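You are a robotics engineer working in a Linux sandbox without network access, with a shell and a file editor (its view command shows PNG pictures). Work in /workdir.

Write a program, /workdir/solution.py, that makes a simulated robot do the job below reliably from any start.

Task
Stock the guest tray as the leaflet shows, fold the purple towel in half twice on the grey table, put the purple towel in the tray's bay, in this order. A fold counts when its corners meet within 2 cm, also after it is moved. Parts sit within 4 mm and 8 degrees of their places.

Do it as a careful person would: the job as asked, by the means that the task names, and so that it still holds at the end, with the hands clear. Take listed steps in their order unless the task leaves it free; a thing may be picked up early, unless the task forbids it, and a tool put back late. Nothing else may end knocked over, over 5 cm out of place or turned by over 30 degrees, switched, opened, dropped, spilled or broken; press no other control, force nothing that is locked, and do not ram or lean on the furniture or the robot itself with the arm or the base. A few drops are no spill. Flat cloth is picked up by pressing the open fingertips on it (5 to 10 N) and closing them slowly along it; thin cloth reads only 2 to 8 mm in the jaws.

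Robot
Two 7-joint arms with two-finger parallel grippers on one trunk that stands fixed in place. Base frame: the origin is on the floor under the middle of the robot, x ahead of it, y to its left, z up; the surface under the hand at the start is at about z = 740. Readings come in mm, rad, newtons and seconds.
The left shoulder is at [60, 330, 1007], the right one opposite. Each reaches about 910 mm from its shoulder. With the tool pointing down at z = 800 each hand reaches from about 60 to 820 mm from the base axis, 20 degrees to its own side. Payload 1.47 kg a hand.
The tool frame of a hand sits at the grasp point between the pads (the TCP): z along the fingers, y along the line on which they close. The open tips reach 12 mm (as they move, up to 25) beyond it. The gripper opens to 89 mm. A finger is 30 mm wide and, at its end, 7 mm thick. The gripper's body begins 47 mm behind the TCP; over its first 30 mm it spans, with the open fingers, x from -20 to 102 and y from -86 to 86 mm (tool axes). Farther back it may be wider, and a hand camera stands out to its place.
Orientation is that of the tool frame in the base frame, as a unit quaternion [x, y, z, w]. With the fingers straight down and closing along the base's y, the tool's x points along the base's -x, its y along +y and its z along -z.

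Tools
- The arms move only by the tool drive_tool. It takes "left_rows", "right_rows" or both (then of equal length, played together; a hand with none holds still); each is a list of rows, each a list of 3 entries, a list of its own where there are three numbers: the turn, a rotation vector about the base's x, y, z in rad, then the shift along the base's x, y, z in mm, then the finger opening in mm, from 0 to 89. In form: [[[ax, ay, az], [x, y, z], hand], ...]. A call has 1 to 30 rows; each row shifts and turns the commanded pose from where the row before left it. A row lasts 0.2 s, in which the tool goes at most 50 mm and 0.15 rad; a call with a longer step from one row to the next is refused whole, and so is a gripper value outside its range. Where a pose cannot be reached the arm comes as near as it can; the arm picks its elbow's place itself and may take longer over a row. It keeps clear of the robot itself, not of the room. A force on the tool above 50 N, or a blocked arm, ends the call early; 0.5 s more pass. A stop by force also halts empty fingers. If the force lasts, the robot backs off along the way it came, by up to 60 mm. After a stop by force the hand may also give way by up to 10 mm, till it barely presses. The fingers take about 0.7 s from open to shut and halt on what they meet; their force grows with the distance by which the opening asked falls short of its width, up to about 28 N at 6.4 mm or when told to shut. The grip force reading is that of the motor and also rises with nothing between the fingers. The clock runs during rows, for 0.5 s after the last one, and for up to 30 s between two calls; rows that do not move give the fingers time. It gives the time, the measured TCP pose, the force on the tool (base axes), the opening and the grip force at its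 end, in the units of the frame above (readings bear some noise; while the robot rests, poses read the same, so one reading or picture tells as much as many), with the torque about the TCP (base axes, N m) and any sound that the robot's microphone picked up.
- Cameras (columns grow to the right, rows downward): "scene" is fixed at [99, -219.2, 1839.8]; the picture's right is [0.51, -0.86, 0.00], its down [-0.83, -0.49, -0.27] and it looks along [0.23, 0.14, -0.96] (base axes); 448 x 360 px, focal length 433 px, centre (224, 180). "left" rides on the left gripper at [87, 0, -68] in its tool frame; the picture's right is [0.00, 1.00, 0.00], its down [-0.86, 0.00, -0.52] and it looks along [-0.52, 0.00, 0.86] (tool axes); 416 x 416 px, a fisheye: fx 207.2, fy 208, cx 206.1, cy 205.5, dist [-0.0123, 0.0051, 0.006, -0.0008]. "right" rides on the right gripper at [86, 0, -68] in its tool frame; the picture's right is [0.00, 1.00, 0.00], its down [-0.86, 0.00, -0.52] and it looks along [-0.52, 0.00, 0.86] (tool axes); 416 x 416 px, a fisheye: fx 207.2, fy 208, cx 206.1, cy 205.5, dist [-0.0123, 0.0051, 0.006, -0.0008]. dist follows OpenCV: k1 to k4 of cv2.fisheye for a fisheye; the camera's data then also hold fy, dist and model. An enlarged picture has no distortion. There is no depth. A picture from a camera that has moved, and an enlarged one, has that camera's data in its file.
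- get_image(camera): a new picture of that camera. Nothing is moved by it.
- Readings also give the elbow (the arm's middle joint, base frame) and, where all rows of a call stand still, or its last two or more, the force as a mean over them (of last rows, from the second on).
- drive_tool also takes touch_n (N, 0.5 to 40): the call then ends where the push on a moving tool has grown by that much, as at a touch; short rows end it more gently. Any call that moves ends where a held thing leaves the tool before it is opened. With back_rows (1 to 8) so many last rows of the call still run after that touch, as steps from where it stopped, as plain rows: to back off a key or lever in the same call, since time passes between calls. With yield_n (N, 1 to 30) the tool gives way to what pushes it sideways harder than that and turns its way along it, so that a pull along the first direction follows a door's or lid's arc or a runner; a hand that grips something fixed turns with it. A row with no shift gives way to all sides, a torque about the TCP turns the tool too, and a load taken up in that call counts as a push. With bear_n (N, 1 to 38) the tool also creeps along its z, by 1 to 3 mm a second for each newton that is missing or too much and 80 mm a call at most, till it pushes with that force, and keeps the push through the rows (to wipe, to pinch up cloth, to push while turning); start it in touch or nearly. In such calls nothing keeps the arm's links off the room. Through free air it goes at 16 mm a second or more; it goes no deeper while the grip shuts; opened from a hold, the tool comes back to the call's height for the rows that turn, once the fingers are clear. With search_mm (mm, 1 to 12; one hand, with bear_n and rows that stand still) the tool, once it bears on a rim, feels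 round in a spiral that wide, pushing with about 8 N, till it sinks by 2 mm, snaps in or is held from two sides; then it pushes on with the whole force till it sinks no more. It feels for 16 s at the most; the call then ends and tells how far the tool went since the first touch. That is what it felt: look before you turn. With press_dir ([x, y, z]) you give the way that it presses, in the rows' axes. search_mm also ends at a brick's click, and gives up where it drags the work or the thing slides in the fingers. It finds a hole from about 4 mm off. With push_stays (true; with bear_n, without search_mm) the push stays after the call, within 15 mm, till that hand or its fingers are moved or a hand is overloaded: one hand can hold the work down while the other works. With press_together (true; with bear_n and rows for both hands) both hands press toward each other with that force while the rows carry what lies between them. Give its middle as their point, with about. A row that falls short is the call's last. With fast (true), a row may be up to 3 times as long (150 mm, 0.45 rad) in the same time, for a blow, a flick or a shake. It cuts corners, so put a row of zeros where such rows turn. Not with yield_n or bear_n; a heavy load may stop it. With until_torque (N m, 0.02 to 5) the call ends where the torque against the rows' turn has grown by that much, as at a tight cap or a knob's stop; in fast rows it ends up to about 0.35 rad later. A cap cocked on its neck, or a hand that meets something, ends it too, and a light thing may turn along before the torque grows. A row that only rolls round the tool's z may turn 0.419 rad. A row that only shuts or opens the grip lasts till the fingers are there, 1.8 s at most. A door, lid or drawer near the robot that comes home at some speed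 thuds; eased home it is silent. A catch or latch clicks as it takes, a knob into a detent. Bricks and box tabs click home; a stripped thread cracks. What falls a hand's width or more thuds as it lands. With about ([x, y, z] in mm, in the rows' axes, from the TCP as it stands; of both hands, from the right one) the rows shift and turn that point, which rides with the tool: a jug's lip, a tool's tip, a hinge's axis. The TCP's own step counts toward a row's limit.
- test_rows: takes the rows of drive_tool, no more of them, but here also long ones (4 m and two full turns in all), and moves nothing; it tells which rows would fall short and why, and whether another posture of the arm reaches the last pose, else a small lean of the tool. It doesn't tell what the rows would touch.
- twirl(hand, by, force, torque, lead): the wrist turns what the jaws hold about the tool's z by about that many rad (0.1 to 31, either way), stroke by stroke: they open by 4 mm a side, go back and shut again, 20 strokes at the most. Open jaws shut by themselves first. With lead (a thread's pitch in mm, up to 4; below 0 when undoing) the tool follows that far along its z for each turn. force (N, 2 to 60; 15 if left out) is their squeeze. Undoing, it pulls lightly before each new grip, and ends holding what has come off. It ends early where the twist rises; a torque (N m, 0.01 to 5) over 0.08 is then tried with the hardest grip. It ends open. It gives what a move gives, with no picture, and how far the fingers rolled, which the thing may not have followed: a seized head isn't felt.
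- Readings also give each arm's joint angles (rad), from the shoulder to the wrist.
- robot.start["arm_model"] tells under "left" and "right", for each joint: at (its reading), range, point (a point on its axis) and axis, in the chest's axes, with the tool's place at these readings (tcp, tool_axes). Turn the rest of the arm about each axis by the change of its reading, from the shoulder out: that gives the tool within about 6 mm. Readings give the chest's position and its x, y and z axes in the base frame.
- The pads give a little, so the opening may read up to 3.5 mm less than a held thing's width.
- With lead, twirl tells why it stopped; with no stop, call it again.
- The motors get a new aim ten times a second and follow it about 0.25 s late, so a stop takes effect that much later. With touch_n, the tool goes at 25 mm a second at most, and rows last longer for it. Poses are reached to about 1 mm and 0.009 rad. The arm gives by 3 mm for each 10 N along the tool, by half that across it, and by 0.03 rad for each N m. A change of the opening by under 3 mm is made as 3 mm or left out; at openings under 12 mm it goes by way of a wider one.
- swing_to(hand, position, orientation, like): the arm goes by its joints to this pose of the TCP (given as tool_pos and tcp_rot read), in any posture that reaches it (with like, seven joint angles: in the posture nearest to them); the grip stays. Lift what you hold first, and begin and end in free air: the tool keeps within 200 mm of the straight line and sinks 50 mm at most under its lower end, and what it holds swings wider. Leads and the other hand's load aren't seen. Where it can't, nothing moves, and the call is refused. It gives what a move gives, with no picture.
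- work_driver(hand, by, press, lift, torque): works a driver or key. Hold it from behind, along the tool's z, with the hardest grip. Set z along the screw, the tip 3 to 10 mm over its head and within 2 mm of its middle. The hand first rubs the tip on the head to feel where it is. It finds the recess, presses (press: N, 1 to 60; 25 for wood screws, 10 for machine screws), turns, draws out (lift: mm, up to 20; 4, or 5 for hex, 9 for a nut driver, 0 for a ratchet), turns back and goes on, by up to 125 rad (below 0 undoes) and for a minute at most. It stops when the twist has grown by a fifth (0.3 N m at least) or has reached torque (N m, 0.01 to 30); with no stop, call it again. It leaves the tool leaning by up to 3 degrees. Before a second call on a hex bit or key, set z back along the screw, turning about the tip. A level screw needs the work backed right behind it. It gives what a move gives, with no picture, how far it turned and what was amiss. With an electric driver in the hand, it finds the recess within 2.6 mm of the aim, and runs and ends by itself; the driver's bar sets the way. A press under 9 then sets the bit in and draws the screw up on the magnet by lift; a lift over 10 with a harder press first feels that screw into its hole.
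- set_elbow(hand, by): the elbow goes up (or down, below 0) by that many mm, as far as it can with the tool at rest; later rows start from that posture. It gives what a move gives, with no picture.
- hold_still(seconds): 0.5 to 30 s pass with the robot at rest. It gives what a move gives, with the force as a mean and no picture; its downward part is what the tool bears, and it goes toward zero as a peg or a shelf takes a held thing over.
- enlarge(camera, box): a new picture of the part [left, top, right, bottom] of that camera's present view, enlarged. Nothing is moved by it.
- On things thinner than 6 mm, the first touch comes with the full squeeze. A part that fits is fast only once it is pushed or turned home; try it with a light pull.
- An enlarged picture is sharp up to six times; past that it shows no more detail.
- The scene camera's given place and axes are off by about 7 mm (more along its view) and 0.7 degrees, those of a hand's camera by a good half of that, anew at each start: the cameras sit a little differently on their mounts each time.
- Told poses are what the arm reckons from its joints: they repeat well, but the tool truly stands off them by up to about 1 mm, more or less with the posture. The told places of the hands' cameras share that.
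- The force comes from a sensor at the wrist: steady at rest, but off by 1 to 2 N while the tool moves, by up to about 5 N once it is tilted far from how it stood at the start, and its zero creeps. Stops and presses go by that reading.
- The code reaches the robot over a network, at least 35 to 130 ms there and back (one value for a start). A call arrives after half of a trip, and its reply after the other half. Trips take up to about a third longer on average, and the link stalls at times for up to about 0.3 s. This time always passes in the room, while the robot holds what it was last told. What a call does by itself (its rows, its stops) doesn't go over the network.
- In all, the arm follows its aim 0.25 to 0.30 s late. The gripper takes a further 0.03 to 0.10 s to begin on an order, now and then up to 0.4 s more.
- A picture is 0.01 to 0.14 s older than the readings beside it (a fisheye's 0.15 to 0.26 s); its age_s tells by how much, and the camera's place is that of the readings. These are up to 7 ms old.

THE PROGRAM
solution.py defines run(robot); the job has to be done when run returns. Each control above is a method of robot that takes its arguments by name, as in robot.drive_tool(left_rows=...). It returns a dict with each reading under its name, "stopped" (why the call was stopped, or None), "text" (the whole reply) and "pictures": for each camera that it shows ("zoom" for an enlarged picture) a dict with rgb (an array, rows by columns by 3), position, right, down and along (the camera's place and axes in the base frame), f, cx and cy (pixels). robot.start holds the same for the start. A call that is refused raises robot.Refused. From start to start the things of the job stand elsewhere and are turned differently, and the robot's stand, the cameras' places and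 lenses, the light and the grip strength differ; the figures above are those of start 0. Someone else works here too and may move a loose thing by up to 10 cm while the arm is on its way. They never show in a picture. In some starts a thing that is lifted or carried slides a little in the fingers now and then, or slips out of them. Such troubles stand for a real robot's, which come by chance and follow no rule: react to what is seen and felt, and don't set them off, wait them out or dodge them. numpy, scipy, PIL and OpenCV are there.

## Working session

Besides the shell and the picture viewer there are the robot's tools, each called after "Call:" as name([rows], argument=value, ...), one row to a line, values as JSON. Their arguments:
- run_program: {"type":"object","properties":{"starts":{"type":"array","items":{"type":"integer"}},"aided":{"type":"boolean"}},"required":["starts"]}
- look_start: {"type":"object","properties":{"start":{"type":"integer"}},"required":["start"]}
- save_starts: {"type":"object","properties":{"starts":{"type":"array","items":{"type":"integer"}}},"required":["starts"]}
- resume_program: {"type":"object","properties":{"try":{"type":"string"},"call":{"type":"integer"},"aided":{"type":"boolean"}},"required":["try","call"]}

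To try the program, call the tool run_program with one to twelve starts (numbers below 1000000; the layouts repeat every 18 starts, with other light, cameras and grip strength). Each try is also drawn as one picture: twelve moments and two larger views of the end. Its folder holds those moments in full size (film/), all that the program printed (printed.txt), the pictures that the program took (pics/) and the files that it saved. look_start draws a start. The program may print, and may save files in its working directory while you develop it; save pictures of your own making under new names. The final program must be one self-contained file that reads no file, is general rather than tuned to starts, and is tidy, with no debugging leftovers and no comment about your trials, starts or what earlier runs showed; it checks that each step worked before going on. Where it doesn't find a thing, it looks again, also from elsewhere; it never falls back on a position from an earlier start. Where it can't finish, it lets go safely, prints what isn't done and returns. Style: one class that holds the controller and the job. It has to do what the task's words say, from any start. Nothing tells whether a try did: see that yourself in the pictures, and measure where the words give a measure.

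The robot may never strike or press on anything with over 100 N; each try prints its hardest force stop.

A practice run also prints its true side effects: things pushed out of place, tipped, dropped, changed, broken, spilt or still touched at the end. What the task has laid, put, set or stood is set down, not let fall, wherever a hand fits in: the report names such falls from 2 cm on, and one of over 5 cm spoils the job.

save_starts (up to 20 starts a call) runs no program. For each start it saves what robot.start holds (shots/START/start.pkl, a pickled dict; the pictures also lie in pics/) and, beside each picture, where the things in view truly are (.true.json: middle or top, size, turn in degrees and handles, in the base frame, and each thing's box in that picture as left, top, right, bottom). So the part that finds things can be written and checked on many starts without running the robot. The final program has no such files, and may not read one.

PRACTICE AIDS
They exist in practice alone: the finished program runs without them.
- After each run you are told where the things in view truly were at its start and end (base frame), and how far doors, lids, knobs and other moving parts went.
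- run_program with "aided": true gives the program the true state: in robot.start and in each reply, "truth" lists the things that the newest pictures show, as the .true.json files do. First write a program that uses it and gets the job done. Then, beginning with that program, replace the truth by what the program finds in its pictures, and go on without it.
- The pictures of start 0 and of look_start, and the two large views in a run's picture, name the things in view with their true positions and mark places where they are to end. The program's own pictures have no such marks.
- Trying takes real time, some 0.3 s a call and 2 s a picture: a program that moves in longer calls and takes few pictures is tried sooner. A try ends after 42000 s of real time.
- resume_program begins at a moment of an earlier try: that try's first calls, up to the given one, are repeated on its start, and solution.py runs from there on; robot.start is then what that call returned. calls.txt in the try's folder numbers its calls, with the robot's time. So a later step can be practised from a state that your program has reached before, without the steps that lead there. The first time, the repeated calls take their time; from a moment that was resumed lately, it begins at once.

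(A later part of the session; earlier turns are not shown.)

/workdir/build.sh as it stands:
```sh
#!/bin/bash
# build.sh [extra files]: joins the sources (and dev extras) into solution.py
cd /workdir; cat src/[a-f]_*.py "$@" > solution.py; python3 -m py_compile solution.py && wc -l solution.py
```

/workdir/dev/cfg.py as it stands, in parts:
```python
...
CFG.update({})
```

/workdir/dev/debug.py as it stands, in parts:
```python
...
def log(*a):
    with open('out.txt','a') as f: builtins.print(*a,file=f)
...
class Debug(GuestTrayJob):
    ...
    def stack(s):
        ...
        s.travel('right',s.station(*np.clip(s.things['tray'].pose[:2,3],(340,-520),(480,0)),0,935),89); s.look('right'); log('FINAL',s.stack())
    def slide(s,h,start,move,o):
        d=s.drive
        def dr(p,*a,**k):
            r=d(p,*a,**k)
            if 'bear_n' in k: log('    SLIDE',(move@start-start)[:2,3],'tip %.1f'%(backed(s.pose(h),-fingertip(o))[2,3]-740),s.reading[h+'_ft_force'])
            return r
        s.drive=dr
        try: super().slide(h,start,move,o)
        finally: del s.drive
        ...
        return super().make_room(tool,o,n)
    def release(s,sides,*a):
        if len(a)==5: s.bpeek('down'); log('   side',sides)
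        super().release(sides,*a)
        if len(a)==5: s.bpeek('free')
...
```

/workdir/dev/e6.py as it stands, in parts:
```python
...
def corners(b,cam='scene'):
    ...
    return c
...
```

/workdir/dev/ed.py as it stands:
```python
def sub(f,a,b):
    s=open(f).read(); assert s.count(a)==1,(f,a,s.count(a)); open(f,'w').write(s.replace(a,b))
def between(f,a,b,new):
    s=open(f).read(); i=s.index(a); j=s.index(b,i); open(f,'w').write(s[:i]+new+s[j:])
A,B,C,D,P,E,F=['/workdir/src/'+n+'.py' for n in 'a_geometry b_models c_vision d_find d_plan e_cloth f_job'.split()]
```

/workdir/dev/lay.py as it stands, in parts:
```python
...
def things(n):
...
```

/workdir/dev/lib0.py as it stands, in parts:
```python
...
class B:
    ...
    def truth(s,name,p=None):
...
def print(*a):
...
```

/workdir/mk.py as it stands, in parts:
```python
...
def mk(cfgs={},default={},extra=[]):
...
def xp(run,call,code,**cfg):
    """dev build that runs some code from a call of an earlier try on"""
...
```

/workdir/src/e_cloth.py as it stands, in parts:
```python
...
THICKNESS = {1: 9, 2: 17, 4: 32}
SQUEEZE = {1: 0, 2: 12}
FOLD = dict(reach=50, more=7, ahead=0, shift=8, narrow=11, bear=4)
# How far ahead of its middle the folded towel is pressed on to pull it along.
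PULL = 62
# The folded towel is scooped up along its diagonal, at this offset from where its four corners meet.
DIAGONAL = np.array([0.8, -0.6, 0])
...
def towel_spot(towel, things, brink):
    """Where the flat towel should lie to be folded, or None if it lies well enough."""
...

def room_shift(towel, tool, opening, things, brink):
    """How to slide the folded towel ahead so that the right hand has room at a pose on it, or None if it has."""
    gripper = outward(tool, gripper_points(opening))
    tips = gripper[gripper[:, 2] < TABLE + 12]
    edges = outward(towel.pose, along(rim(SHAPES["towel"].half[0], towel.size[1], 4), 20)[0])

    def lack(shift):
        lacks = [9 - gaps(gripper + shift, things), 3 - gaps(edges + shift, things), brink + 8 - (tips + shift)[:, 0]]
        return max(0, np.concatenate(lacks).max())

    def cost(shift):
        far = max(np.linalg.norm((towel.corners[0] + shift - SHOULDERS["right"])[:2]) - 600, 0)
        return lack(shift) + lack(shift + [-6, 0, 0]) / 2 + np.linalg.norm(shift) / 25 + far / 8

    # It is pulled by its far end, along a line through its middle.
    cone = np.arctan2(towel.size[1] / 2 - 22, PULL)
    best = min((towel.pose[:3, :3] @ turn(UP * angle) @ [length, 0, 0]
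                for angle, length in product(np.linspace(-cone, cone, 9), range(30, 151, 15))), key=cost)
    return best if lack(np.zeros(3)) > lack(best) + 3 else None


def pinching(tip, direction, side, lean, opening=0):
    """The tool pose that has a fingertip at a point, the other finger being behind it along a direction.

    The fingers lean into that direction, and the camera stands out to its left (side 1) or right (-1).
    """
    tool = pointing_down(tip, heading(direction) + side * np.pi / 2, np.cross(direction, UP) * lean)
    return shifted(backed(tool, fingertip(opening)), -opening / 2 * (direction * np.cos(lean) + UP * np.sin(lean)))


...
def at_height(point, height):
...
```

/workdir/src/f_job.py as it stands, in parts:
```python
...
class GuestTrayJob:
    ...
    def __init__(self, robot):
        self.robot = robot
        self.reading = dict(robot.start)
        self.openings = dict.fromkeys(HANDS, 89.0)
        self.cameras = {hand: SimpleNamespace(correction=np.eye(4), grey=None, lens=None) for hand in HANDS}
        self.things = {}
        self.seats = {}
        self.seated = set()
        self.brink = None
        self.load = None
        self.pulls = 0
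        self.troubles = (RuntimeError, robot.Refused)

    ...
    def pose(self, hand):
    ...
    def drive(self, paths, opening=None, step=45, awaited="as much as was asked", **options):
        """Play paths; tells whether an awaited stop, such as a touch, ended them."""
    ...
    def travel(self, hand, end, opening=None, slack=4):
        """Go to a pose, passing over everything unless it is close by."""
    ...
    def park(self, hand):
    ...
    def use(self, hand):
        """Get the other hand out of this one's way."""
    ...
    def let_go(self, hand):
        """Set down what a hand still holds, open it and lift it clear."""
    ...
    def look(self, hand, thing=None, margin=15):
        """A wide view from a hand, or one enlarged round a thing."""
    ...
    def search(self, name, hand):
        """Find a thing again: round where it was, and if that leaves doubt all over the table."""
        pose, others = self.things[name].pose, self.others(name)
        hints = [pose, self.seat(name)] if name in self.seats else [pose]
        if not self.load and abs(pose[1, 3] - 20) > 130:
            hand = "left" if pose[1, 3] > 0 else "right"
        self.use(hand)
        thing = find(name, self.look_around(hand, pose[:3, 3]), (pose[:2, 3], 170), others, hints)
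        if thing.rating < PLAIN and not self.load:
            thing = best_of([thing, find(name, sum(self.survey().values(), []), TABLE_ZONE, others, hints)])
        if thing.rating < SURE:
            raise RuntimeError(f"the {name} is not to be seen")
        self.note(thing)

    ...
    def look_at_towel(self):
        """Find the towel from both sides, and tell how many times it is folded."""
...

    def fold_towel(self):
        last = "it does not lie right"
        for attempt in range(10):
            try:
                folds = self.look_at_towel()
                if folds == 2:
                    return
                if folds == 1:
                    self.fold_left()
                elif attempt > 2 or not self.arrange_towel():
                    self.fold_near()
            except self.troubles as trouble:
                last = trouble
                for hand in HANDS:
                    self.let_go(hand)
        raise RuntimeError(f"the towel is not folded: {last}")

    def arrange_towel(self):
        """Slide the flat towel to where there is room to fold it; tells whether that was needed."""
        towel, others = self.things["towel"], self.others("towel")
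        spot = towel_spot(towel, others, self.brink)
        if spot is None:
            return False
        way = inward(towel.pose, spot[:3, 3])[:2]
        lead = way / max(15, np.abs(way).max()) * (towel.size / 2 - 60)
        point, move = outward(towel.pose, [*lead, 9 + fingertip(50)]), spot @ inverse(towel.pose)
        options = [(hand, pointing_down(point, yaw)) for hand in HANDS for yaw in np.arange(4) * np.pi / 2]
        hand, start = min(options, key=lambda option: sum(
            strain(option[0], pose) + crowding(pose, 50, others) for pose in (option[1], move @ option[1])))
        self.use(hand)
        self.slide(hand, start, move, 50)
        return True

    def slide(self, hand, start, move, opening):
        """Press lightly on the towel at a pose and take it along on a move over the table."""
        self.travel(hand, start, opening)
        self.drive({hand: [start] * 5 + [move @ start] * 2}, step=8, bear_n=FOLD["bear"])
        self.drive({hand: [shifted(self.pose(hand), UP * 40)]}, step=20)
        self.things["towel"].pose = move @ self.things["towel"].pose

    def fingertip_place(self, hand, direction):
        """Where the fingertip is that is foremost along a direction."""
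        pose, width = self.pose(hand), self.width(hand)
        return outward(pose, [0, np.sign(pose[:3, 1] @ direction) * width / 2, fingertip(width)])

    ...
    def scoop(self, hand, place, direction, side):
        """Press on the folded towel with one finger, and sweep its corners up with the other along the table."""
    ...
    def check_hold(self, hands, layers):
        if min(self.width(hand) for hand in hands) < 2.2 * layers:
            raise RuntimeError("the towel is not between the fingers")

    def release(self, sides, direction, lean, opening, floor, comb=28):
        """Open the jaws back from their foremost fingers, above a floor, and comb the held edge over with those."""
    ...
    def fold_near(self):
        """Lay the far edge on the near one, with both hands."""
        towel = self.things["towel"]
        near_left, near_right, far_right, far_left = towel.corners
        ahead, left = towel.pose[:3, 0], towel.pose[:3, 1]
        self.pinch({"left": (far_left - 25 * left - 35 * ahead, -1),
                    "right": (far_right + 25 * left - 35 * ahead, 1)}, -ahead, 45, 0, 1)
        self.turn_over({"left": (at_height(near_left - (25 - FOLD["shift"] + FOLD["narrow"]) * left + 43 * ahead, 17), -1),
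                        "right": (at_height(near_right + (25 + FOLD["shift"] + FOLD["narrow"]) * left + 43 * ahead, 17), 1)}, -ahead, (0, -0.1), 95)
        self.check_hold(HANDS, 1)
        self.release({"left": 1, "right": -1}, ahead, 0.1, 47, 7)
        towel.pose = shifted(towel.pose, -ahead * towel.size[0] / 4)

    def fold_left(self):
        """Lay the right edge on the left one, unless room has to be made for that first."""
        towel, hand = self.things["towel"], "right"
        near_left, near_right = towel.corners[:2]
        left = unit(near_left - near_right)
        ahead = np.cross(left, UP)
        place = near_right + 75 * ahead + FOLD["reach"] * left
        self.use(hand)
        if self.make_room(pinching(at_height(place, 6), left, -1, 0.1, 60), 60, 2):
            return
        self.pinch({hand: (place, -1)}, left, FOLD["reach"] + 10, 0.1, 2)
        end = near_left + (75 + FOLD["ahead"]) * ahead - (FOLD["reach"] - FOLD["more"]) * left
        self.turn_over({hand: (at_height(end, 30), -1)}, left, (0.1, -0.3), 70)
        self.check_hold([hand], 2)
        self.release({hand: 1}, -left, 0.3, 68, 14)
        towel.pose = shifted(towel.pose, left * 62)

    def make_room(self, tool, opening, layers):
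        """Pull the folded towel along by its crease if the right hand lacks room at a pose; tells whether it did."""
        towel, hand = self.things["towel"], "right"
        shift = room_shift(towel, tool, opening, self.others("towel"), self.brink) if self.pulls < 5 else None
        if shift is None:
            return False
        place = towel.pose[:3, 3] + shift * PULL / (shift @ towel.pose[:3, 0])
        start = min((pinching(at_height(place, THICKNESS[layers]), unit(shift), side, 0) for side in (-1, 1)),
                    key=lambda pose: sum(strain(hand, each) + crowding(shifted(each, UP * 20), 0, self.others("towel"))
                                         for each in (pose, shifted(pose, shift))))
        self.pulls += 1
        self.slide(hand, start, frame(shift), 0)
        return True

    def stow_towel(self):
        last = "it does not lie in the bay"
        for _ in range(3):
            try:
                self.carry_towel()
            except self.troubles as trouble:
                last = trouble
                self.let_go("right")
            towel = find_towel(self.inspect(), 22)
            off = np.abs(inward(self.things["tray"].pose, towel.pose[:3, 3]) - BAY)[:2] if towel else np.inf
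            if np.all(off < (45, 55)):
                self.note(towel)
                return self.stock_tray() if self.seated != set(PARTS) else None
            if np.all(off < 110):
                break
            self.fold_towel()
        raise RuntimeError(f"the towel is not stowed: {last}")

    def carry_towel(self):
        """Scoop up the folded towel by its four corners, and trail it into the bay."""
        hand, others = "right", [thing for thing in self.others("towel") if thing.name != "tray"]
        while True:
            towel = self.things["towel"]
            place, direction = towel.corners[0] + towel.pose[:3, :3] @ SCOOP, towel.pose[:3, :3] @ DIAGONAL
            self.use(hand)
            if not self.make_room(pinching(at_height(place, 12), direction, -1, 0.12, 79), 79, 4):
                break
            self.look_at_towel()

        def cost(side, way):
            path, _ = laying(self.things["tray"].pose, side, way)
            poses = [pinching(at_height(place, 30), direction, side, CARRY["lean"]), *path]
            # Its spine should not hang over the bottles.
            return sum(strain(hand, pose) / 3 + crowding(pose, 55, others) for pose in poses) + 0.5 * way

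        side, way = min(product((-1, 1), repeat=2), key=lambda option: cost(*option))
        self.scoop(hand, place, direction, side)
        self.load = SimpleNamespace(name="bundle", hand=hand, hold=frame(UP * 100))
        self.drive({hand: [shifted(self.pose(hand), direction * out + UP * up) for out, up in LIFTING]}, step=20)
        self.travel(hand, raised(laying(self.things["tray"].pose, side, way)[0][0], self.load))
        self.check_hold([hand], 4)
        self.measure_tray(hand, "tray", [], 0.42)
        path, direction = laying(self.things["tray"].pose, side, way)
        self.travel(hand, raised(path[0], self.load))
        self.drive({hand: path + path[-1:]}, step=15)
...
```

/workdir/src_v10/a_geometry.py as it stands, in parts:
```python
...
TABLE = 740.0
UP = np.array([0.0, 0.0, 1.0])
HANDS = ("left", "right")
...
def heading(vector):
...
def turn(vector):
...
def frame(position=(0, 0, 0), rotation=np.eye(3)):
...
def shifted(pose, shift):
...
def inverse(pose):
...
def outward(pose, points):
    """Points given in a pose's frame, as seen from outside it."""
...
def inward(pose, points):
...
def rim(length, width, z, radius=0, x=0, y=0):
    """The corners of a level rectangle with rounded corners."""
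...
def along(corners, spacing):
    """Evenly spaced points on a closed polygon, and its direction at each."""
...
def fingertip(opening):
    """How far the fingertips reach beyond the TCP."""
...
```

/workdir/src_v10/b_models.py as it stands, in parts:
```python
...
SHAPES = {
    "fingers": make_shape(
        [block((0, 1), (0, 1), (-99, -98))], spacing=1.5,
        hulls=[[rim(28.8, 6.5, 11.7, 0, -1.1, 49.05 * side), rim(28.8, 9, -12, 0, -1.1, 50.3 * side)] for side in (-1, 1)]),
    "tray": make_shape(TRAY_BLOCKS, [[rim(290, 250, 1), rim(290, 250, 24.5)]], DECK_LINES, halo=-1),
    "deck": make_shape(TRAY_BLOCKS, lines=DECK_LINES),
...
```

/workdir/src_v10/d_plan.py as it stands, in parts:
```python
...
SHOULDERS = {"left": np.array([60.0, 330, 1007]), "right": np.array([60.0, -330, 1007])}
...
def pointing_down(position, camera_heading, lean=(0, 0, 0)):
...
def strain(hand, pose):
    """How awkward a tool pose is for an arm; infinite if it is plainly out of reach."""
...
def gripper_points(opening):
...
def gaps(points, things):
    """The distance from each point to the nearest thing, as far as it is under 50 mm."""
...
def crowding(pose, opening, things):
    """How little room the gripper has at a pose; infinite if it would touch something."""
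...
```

```bash
cd /workdir && grep -n "carry_towel" runs/059_start0/out.txt && python3 - <<'E'
exec(open('/workdir/dev/ed.py').read())
sub(E,'more=7, ahead=0, shift=8, narrow=11','more=7, ahead=2, shift=10, narrow=3')
import mk,re
call=int(re.search(r'carry_towel .* c(\d+) ',open('runs/059_start0/out.txt').read()).group(1))
mk.xp('059_start0',call,'''
s.park('left'); u=np.array([.8,-.6,0])
def mid():
    s.look(h); c=np.array(s.robot.truth['purple towel']['own_corners'][0],float); log('NOW',s.stack()); return c+[86,-65,0]
for off,bear,o,u in ((30,4,0,u),(0,4,0,u),(30,7,0,u),(30,5,40,u),(30,4,0,np.array([0,1.,0])),(30,4,0,np.array([0,-1.,0]))):
    m=mid(); FOLD['bear']=bear; log('TRY',off,bear,o,u)
    st=pointing_down(at_height(m+u*off,22+fingertip(o)),heading(u) if o else heading(u)+np.pi/2*(1 if u[1]<0 else -1))
    s.slide(h,st,frame(u*45),o)
mid()
''')
print(call)
E
```

```text
31:carry_towel  [t132 c65 cpu6]
65
```

Call:
resume_program(try="059_start0", call=65, aided=true)

```text
start 0: the program ran to its end; ended at 186 s after 26 calls; force stops 0; side effects: none; picture: runs/060_start0/film.png
truly, at the start (base frame, mm): bamboo guest tray middle [435.0, -358.0, 752.0], turned 82.0 degrees; white soap dish middle [317.0, 407.0, 758.0], turned -135.0 degrees; bamboo soap rack middle [438.0, 376.0, 753.0], turned -111.0 degrees; orange guest soap middle [297.0, 317.0, 762.0], turned -6.0 degrees; blue tooth mug middle [398.0, 227.0, 790.0], turned -92.0 degrees; green guest bottle middle [308.0, 241.0, 790.0], turned -2.0 degrees; pink guest bottle middle [328.0, 195.0, 790.0], turned 175.0 degrees; yellow guest bottle middle [390.0, 157.0, 790.0], turned -2.0 degrees; purple towel middle [426.0, 20.0, 743.0], its own corners [[256.0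, 148.0, 754.0], [248.0, -98.0, 743.0], [592.0, -106.0, 743.0], [603.0, 136.0, 744.0]], 100% lying open; grey table top [645.0, -20.0, 740.0], turned -90.0 degrees; tray's bay top [428.0, -412.0, 747.0], turned 82.0 degrees; guest tray leaflet middle [712.0, -111.0, 873.0], turned -90.0 degrees; toiletries board middle [355.0, 289.0, 744.0], turned -92.0 degrees
truly, at the end (base frame, mm): bamboo guest tray middle [435.0, -358.0, 752.0], turned 82.0 degrees; white soap dish middle [317.0, 407.0, 758.0], turned -135.0 degrees; bamboo soap rack middle [438.0, 376.0, 753.0], turned -111.0 degrees; orange guest soap middle [297.0, 317.0, 762.0], turned -6.0 degrees; blue tooth mug middle [398.0, 227.0, 790.0], turned -92.0 degrees; green guest bottle middle [308.0, 241.0, 790.0], turned -3.0 degrees; pink guest bottle middle [335.0, 228.0, 790.0], turned 151.0 degrees; yellow guest bottle middle [390.0, 157.0, 790.0], turned -2.0 degrees; purple towel middle [465.0, -42.0, 752.0], its own corners [[379.0, 14.0, 743.0], [384.0, 8.0, 767.0], [385.0, 20.0, 753.0], [384.0, 17.0, 748.0]], 28% lying open; grey table top [645.0, -20.0, 740.0], turned -90.0 degrees; tray's bay top [428.0, -412.0, 747.0], turned 82.0 degrees; guest tray leaflet middle [712.0, -111.0, 873.0], turned -90.0 degrees; toiletries board middle [355.0, 289.0, 744.0], turned -92.0 degrees
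```

```bash
cd /workdir; cut -c1-150 runs/060_start0/out.txt
```

```text
CFG {'steps': ['xp'], 'towel': 1, 'watch': 1}
NOW   0,  0, 3   5,  3, 8   6,  6,13   4, -3,27 top 33 SPREAD 10 at [238. 120.] 0deg
TRY 30 4 0 [ 0.8 -0.6  0. ]
    SLIDE [ 36. -27.] tip 13.8 [-1.0, 0.2, 3.5]
NOW   0,  0, 3   5,  2, 8   6,  5,13   5, -4,27 top 31 SPREAD 10 at [273.  94.] 1deg
TRY 0 4 0 [ 0.8 -0.6  0. ]
    SLIDE [ 36. -27.] tip 13.8 [-0.7, 0.6, 3.3]
NOW   0,  0, 3   5,  3, 8   6,  6,13   5, -3,27 top 32 SPREAD 10 at [309.  66.] 1deg
TRY 30 7 0 [ 0.8 -0.6  0. ]
    SLIDE [ 36. -27.] tip 11.5 [-1.8, 0.8, 7.1]
NOW   0,  0, 3   5,  2, 8   7,  5,13   5, -4,27 top 31 SPREAD 10 at [345.  40.] 1deg
TRY 30 5 40 [ 0.8 -0.6  0. ]
    SLIDE [ 36. -27.] tip 14.5 [-1.5, 0.6, 4.8]
NOW   0,  0, 3   5,  2, 8   6,  6,13   5, -5,27 top 32 SPREAD 12 at [379.  14.] 1deg
TRY 30 4 0 [0. 1. 0.]
    SLIDE [ 0. 45.] tip 13.8 [0.1, -1.7, 3.3]
NOW   0,  0, 3   5,  3, 8   6,  6,13   5, -4,27 top 31 SPREAD 11 at [378.  58.] 1deg
TRY 30 4 0 [ 0. -1.  0.]
    SLIDE [  0. -45.] tip 13.7 [0.2, 1.0, 3.0]
NOW   0,  0, 3   5,  2, 8   6,  5,13   4, -6,27 top 31 SPREAD 12 at [379.  14.] 1deg
END t186 calls 26 pics 7 cpu 3 left bulges 255 496
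```

```bash
cd /workdir && python3 - <<'E'
exec(open('/workdir/dev/ed.py').read())
between(E,'def room_shift(','def pinching(','''def room_spot(towel, tool, opening, things, brink):
    """Where the folded towel should lie for the right hand to have room at a pose on it, or None if it has."""
    gripper = outward(tool, gripper_points(opening))
    tips = gripper[gripper[:, 2] < TABLE + 12]
    edges = outward(towel.pose, along(rim(SHAPES["towel"].half[0], towel.size[1], 4), 20)[0])

    def lack(shift):
        lacks = [9 - gaps(gripper + shift, things), 3 - gaps(edges + shift, things),
                 brink + 8 - (tips + shift)[:, 0], brink - (edges + shift)[:, 0]]
        return np.concatenate(lacks).max()

    def cost(shift):
        far = max(np.linalg.norm((towel.corners[0] + shift - SHOULDERS["right"])[:2]) - 600, 0)
        return max(lack(shift), 0) + max(lack(0.8 * shift), 0) / 2 + np.linalg.norm(shift) / 25 + far / 8

    best = min((turn(UP * angle) @ [length, 0, 0]
                for angle, length in product(np.radians(np.arange(-105, 106, 15)), range(20, 151, 15))), key=cost)
    return shifted(towel.pose, best) if lack(np.zeros(3)) > max(lack(best), 0) + 3 else None


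''')
sub(E,'# How far ahead of its middle the folded towel is pressed on to pull it along.\nPULL = 62\n','')
sub(E,', bear=4)',')')
between(F,'    def fold_towel(self):','    def fingertip_place','''    def fold_towel(self):
        last = "it does not lie right"
        for attempt in range(10):
            try:
                folds = self.look_at_towel()
                if folds == 2:
                    return
                (self.fold_left if folds else self.fold_near)()
            except self.troubles as trouble:
                last = trouble
                for hand in HANDS:
                    self.let_go(hand)
        raise RuntimeError(f"the towel is not folded: {last}")

    def slide_towel(self, spot, layers):
        """Press lightly on the towel and slide it to a spot with more room, if there is one; tells whether it did."""
        towel, others, opening = self.things["towel"], self.others("towel"), 50 if layers == 1 else 0
        if spot is None or self.slides[layers] >= 3:
            return False
        self.slides[layers] += 1
        way = inward(towel.pose, spot[:3, 3])[:2]
        lead = way / max(15, np.abs(way).max()) * (towel.size / 2 - 60)
        point = outward(towel.pose, [*lead, min(THICKNESS[layers], 22) + fingertip(opening)])
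        move = spot @ inverse(towel.pose)
        options = [(hand, pointing_down(point, yaw)) for hand in HANDS for yaw in np.arange(4) * np.pi / 2]
        hand, start = min(options, key=lambda option: 3 * (layers > 1 and option[0] == "left") + sum(
            strain(option[0], pose) + crowding(pose, opening, others) for pose in (option[1], move @ option[1])))
        self.use(hand)
        self.travel(hand, start, opening)
        self.drive({hand: [start] * 5 + [move @ start] * 2}, step=8, bear_n=4)
        self.drive({hand: [shifted(self.pose(hand), UP * 40)]}, step=20)
        towel.pose = spot
        return True

    def make_room(self, tool, opening, layers):
        """Slide the folded towel if the right hand lacks room at a pose on it; tells whether it did."""
        return self.slide_towel(room_spot(self.things["towel"], tool, opening, self.others("towel"), self.brink), layers)

''')
sub(F,'for attempt in range(10):','for _ in range(12):')
between(F,'    def make_room(self, tool, opening, layers):\n        """Pull','    def stow_towel(self):','')
sub(F,'''        """Lay the far edge on the near one, with both hands."""
        towel = self.things["towel"]
''','''        """Lay the far edge on the near one with both hands, unless room has to be made for that first."""
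        towel = self.things["towel"]
        if self.slide_towel(towel_spot(towel, self.others("towel"), self.brink), 1):
            return
''')
sub(F,'''        self.use(hand)
        if self.make_room(pinching(at_height(place, 6), left, -1, 0.1, 60), 60, 2):
            return
''','''        if self.make_room(pinching(at_height(place, 6), left, -1, 0.1, 60), 60, 2):
            return
        self.use(hand)
''')
sub(F,'''            self.use(hand)
            if not self.make_room(pinching(at_height(place, 12), direction, -1, 0.12, 79), 79, 4):
                break
            self.look_at_towel()
''','''            if not self.make_room(pinching(at_height(place, 12), direction, -1, 0.12, 79), 79, 4):
                break
            self.look_at_towel()
''')
sub(F,'        self.scoop(hand, place, direction, side)','        self.use(hand)\n        self.scoop(hand, place, direction, side)')
sub(F,'self.pulls = 0','self.slides = dict.fromkeys(THICKNESS, 0)')
G='/workdir/dev/debug.py'
between(G,'    def slide(s,h,start,move,o):','    def release(s,sides,*a):','''    def slide_towel(s,spot,n):
        if spot is not None: log('    SLIDE',n,(spot-s.things['towel'].pose)[:2,3])
        return super().slide_towel(spot,n)
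''')
import mk
mk.mk({s:dict(squeeze=0,tag='sq0') for s in (0,3,6,8,11,15)},dict(tag='sq12'))
E
sed -n '/def fold_near/,$p' src/f_job.py
```

```text
1832 solution.py
[0, 3, 6, 8, 11, 15]
    def fold_near(self):
        """Lay the far edge on the near one with both hands, unless room has to be made for that first."""
        towel = self.things["towel"]
        if self.slide_towel(towel_spot(towel, self.others("towel"), self.brink), 1):
            return
        near_left, near_right, far_right, far_left = towel.corners
        ahead, left = towel.pose[:3, 0], towel.pose[:3, 1]
        self.pinch({"left": (far_left - 25 * left - 35 * ahead, -1),
                    "right": (far_right + 25 * left - 35 * ahead, 1)}, -ahead, 45, 0, 1)
        self.turn_over({"left": (at_height(near_left - (25 - FOLD["shift"] + FOLD["narrow"]) * left + 43 * ahead, 17), -1),
                        "right": (at_height(near_right + (25 + FOLD["shift"] + FOLD["narrow"]) * left + 43 * ahead, 17), 1)}, -ahead, (0, -0.1), 95)
        self.check_hold(HANDS, 1)
        self.release({"left": 1, "right": -1}, ahead, 0.1, 47, 7)
        towel.pose = shifted(towel.pose, -ahead * towel.size[0] / 4)

    def fold_left(self):
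        """Lay the right edge on the left one, unless room has to be made for that first."""
        towel, hand = self.things["towel"], "right"
        near_left, near_right = towel.corners[:2]
        left = unit(near_left - near_right)
        ahead = np.cross(left, UP)
        place = near_right + 75 * ahead + FOLD["reach"] * left
        if self.make_room(pinching(at_height(place, 6), left, -1, 0.1, 60), 60, 2):
            return
        self.use(hand)
        self.pinch({hand: (place, -1)}, left, FOLD["reach"] + 10, 0.1, 2)
        end = near_left + (75 + FOLD["ahead"]) * ahead - (FOLD["reach"] - FOLD["more"]) * left
        self.turn_over({hand: (at_height(end, 30), -1)}, left, (0.1, -0.3), 70)
        self.check_hold([hand], 2)
        self.release({hand: 1}, -left, 0.3, 68, 14)
        towel.pose = shifted(towel.pose, left * 62)

    def stow_towel(self):
        last = "it does not lie in the bay"
        for _ in range(3):
            try:
                self.carry_towel()
            except self.troubles as trouble:
                last = trouble
                self.let_go("right")
            towel = find_towel(self.inspect(), 22)
            off = np.abs(inward(self.things["tray"].pose, towel.pose[:3, 3]) - BAY)[:2] if towel else np.inf
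            if np.all(off < (45, 55)):
                self.note(towel)
                return self.stock_tray() if self.seated != set(PARTS) else None
            if np.all(off < 110):
                break
            self.fold_towel()
        raise RuntimeError(f"the towel is not stowed: {last}")

    def carry_towel(self):
        """Scoop up the folded towel by its four corners, and trail it into the bay."""
        hand, others = "right", [thing for thing in self.others("towel") if thing.name != "tray"]
        while True:
            towel = self.things["towel"]
            place, direction = towel.corners[0] + towel.pose[:3, :3] @ SCOOP, towel.pose[:3, :3] @ DIAGONAL
            if not self.make_room(pinching(at_height(place, 12), direction, -1, 0.12, 79), 79, 4):
                break
            self.look_at_towel()

        def cost(side, way):
            path, _ = laying(self.things["tray"].pose, side, way)
            poses = [pinching(at_height(place, 30), direction, side, CARRY["lean"]), *path]
            # Its spine should not hang over the bottles.
            return sum(strain(hand, pose) / 3 + crowding(pose, 55, others) for pose in poses) + 0.5 * way

        side, way = min(product((-1, 1), repeat=2), key=lambda option: cost(*option))
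        self.use(hand)
        self.scoop(hand, place, direction, side)
        self.load = SimpleNamespace(name="bundle", hand=hand, hold=frame(UP * 100))
        self.drive({hand: [shifted(self.pose(hand), direction * out + UP * up) for out, up in LIFTING]}, step=20)
        self.travel(hand, raised(laying(self.things["tray"].pose, side, way)[0][0], self.load))
        self.check_hold([hand], 4)
        self.measure_tray(hand, "tray", [], 0.42)
        path, direction = laying(self.things["tray"].pose, side, way)
        self.travel(hand, raised(path[0], self.load))
        self.drive({hand: path + path[-1:]}, step=15)
        self.load = None
        self.release({hand: side}, direction, 0.15, 55, 13, 0)


def run(robot):
    GuestTrayJob(robot).work()
```

```bash
cd /workdir && python3 - <<'E'
exec(open('/workdir/dev/ed.py').read())
sub(E,'SQUEEZE = {1: 0, 2: 12}\n','SQUEEZE = {1: 0, 2: 12}\n# The least width that the jaws read when they hold all its layers.\nHELD = {1: 2.2, 2: 6.4, 4: 8.8}\n')
sub(F,'< 2.2 * layers:','< HELD[layers]:')
import mk
mk.mk({s:dict(squeeze=0,tag='sq0') for s in (0,3,6,8,11,15)},dict(tag='sq12'))
E
cp -r src src_v11
```

```text
1834 solution.py
[0, 3, 6, 8, 11, 15]
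```

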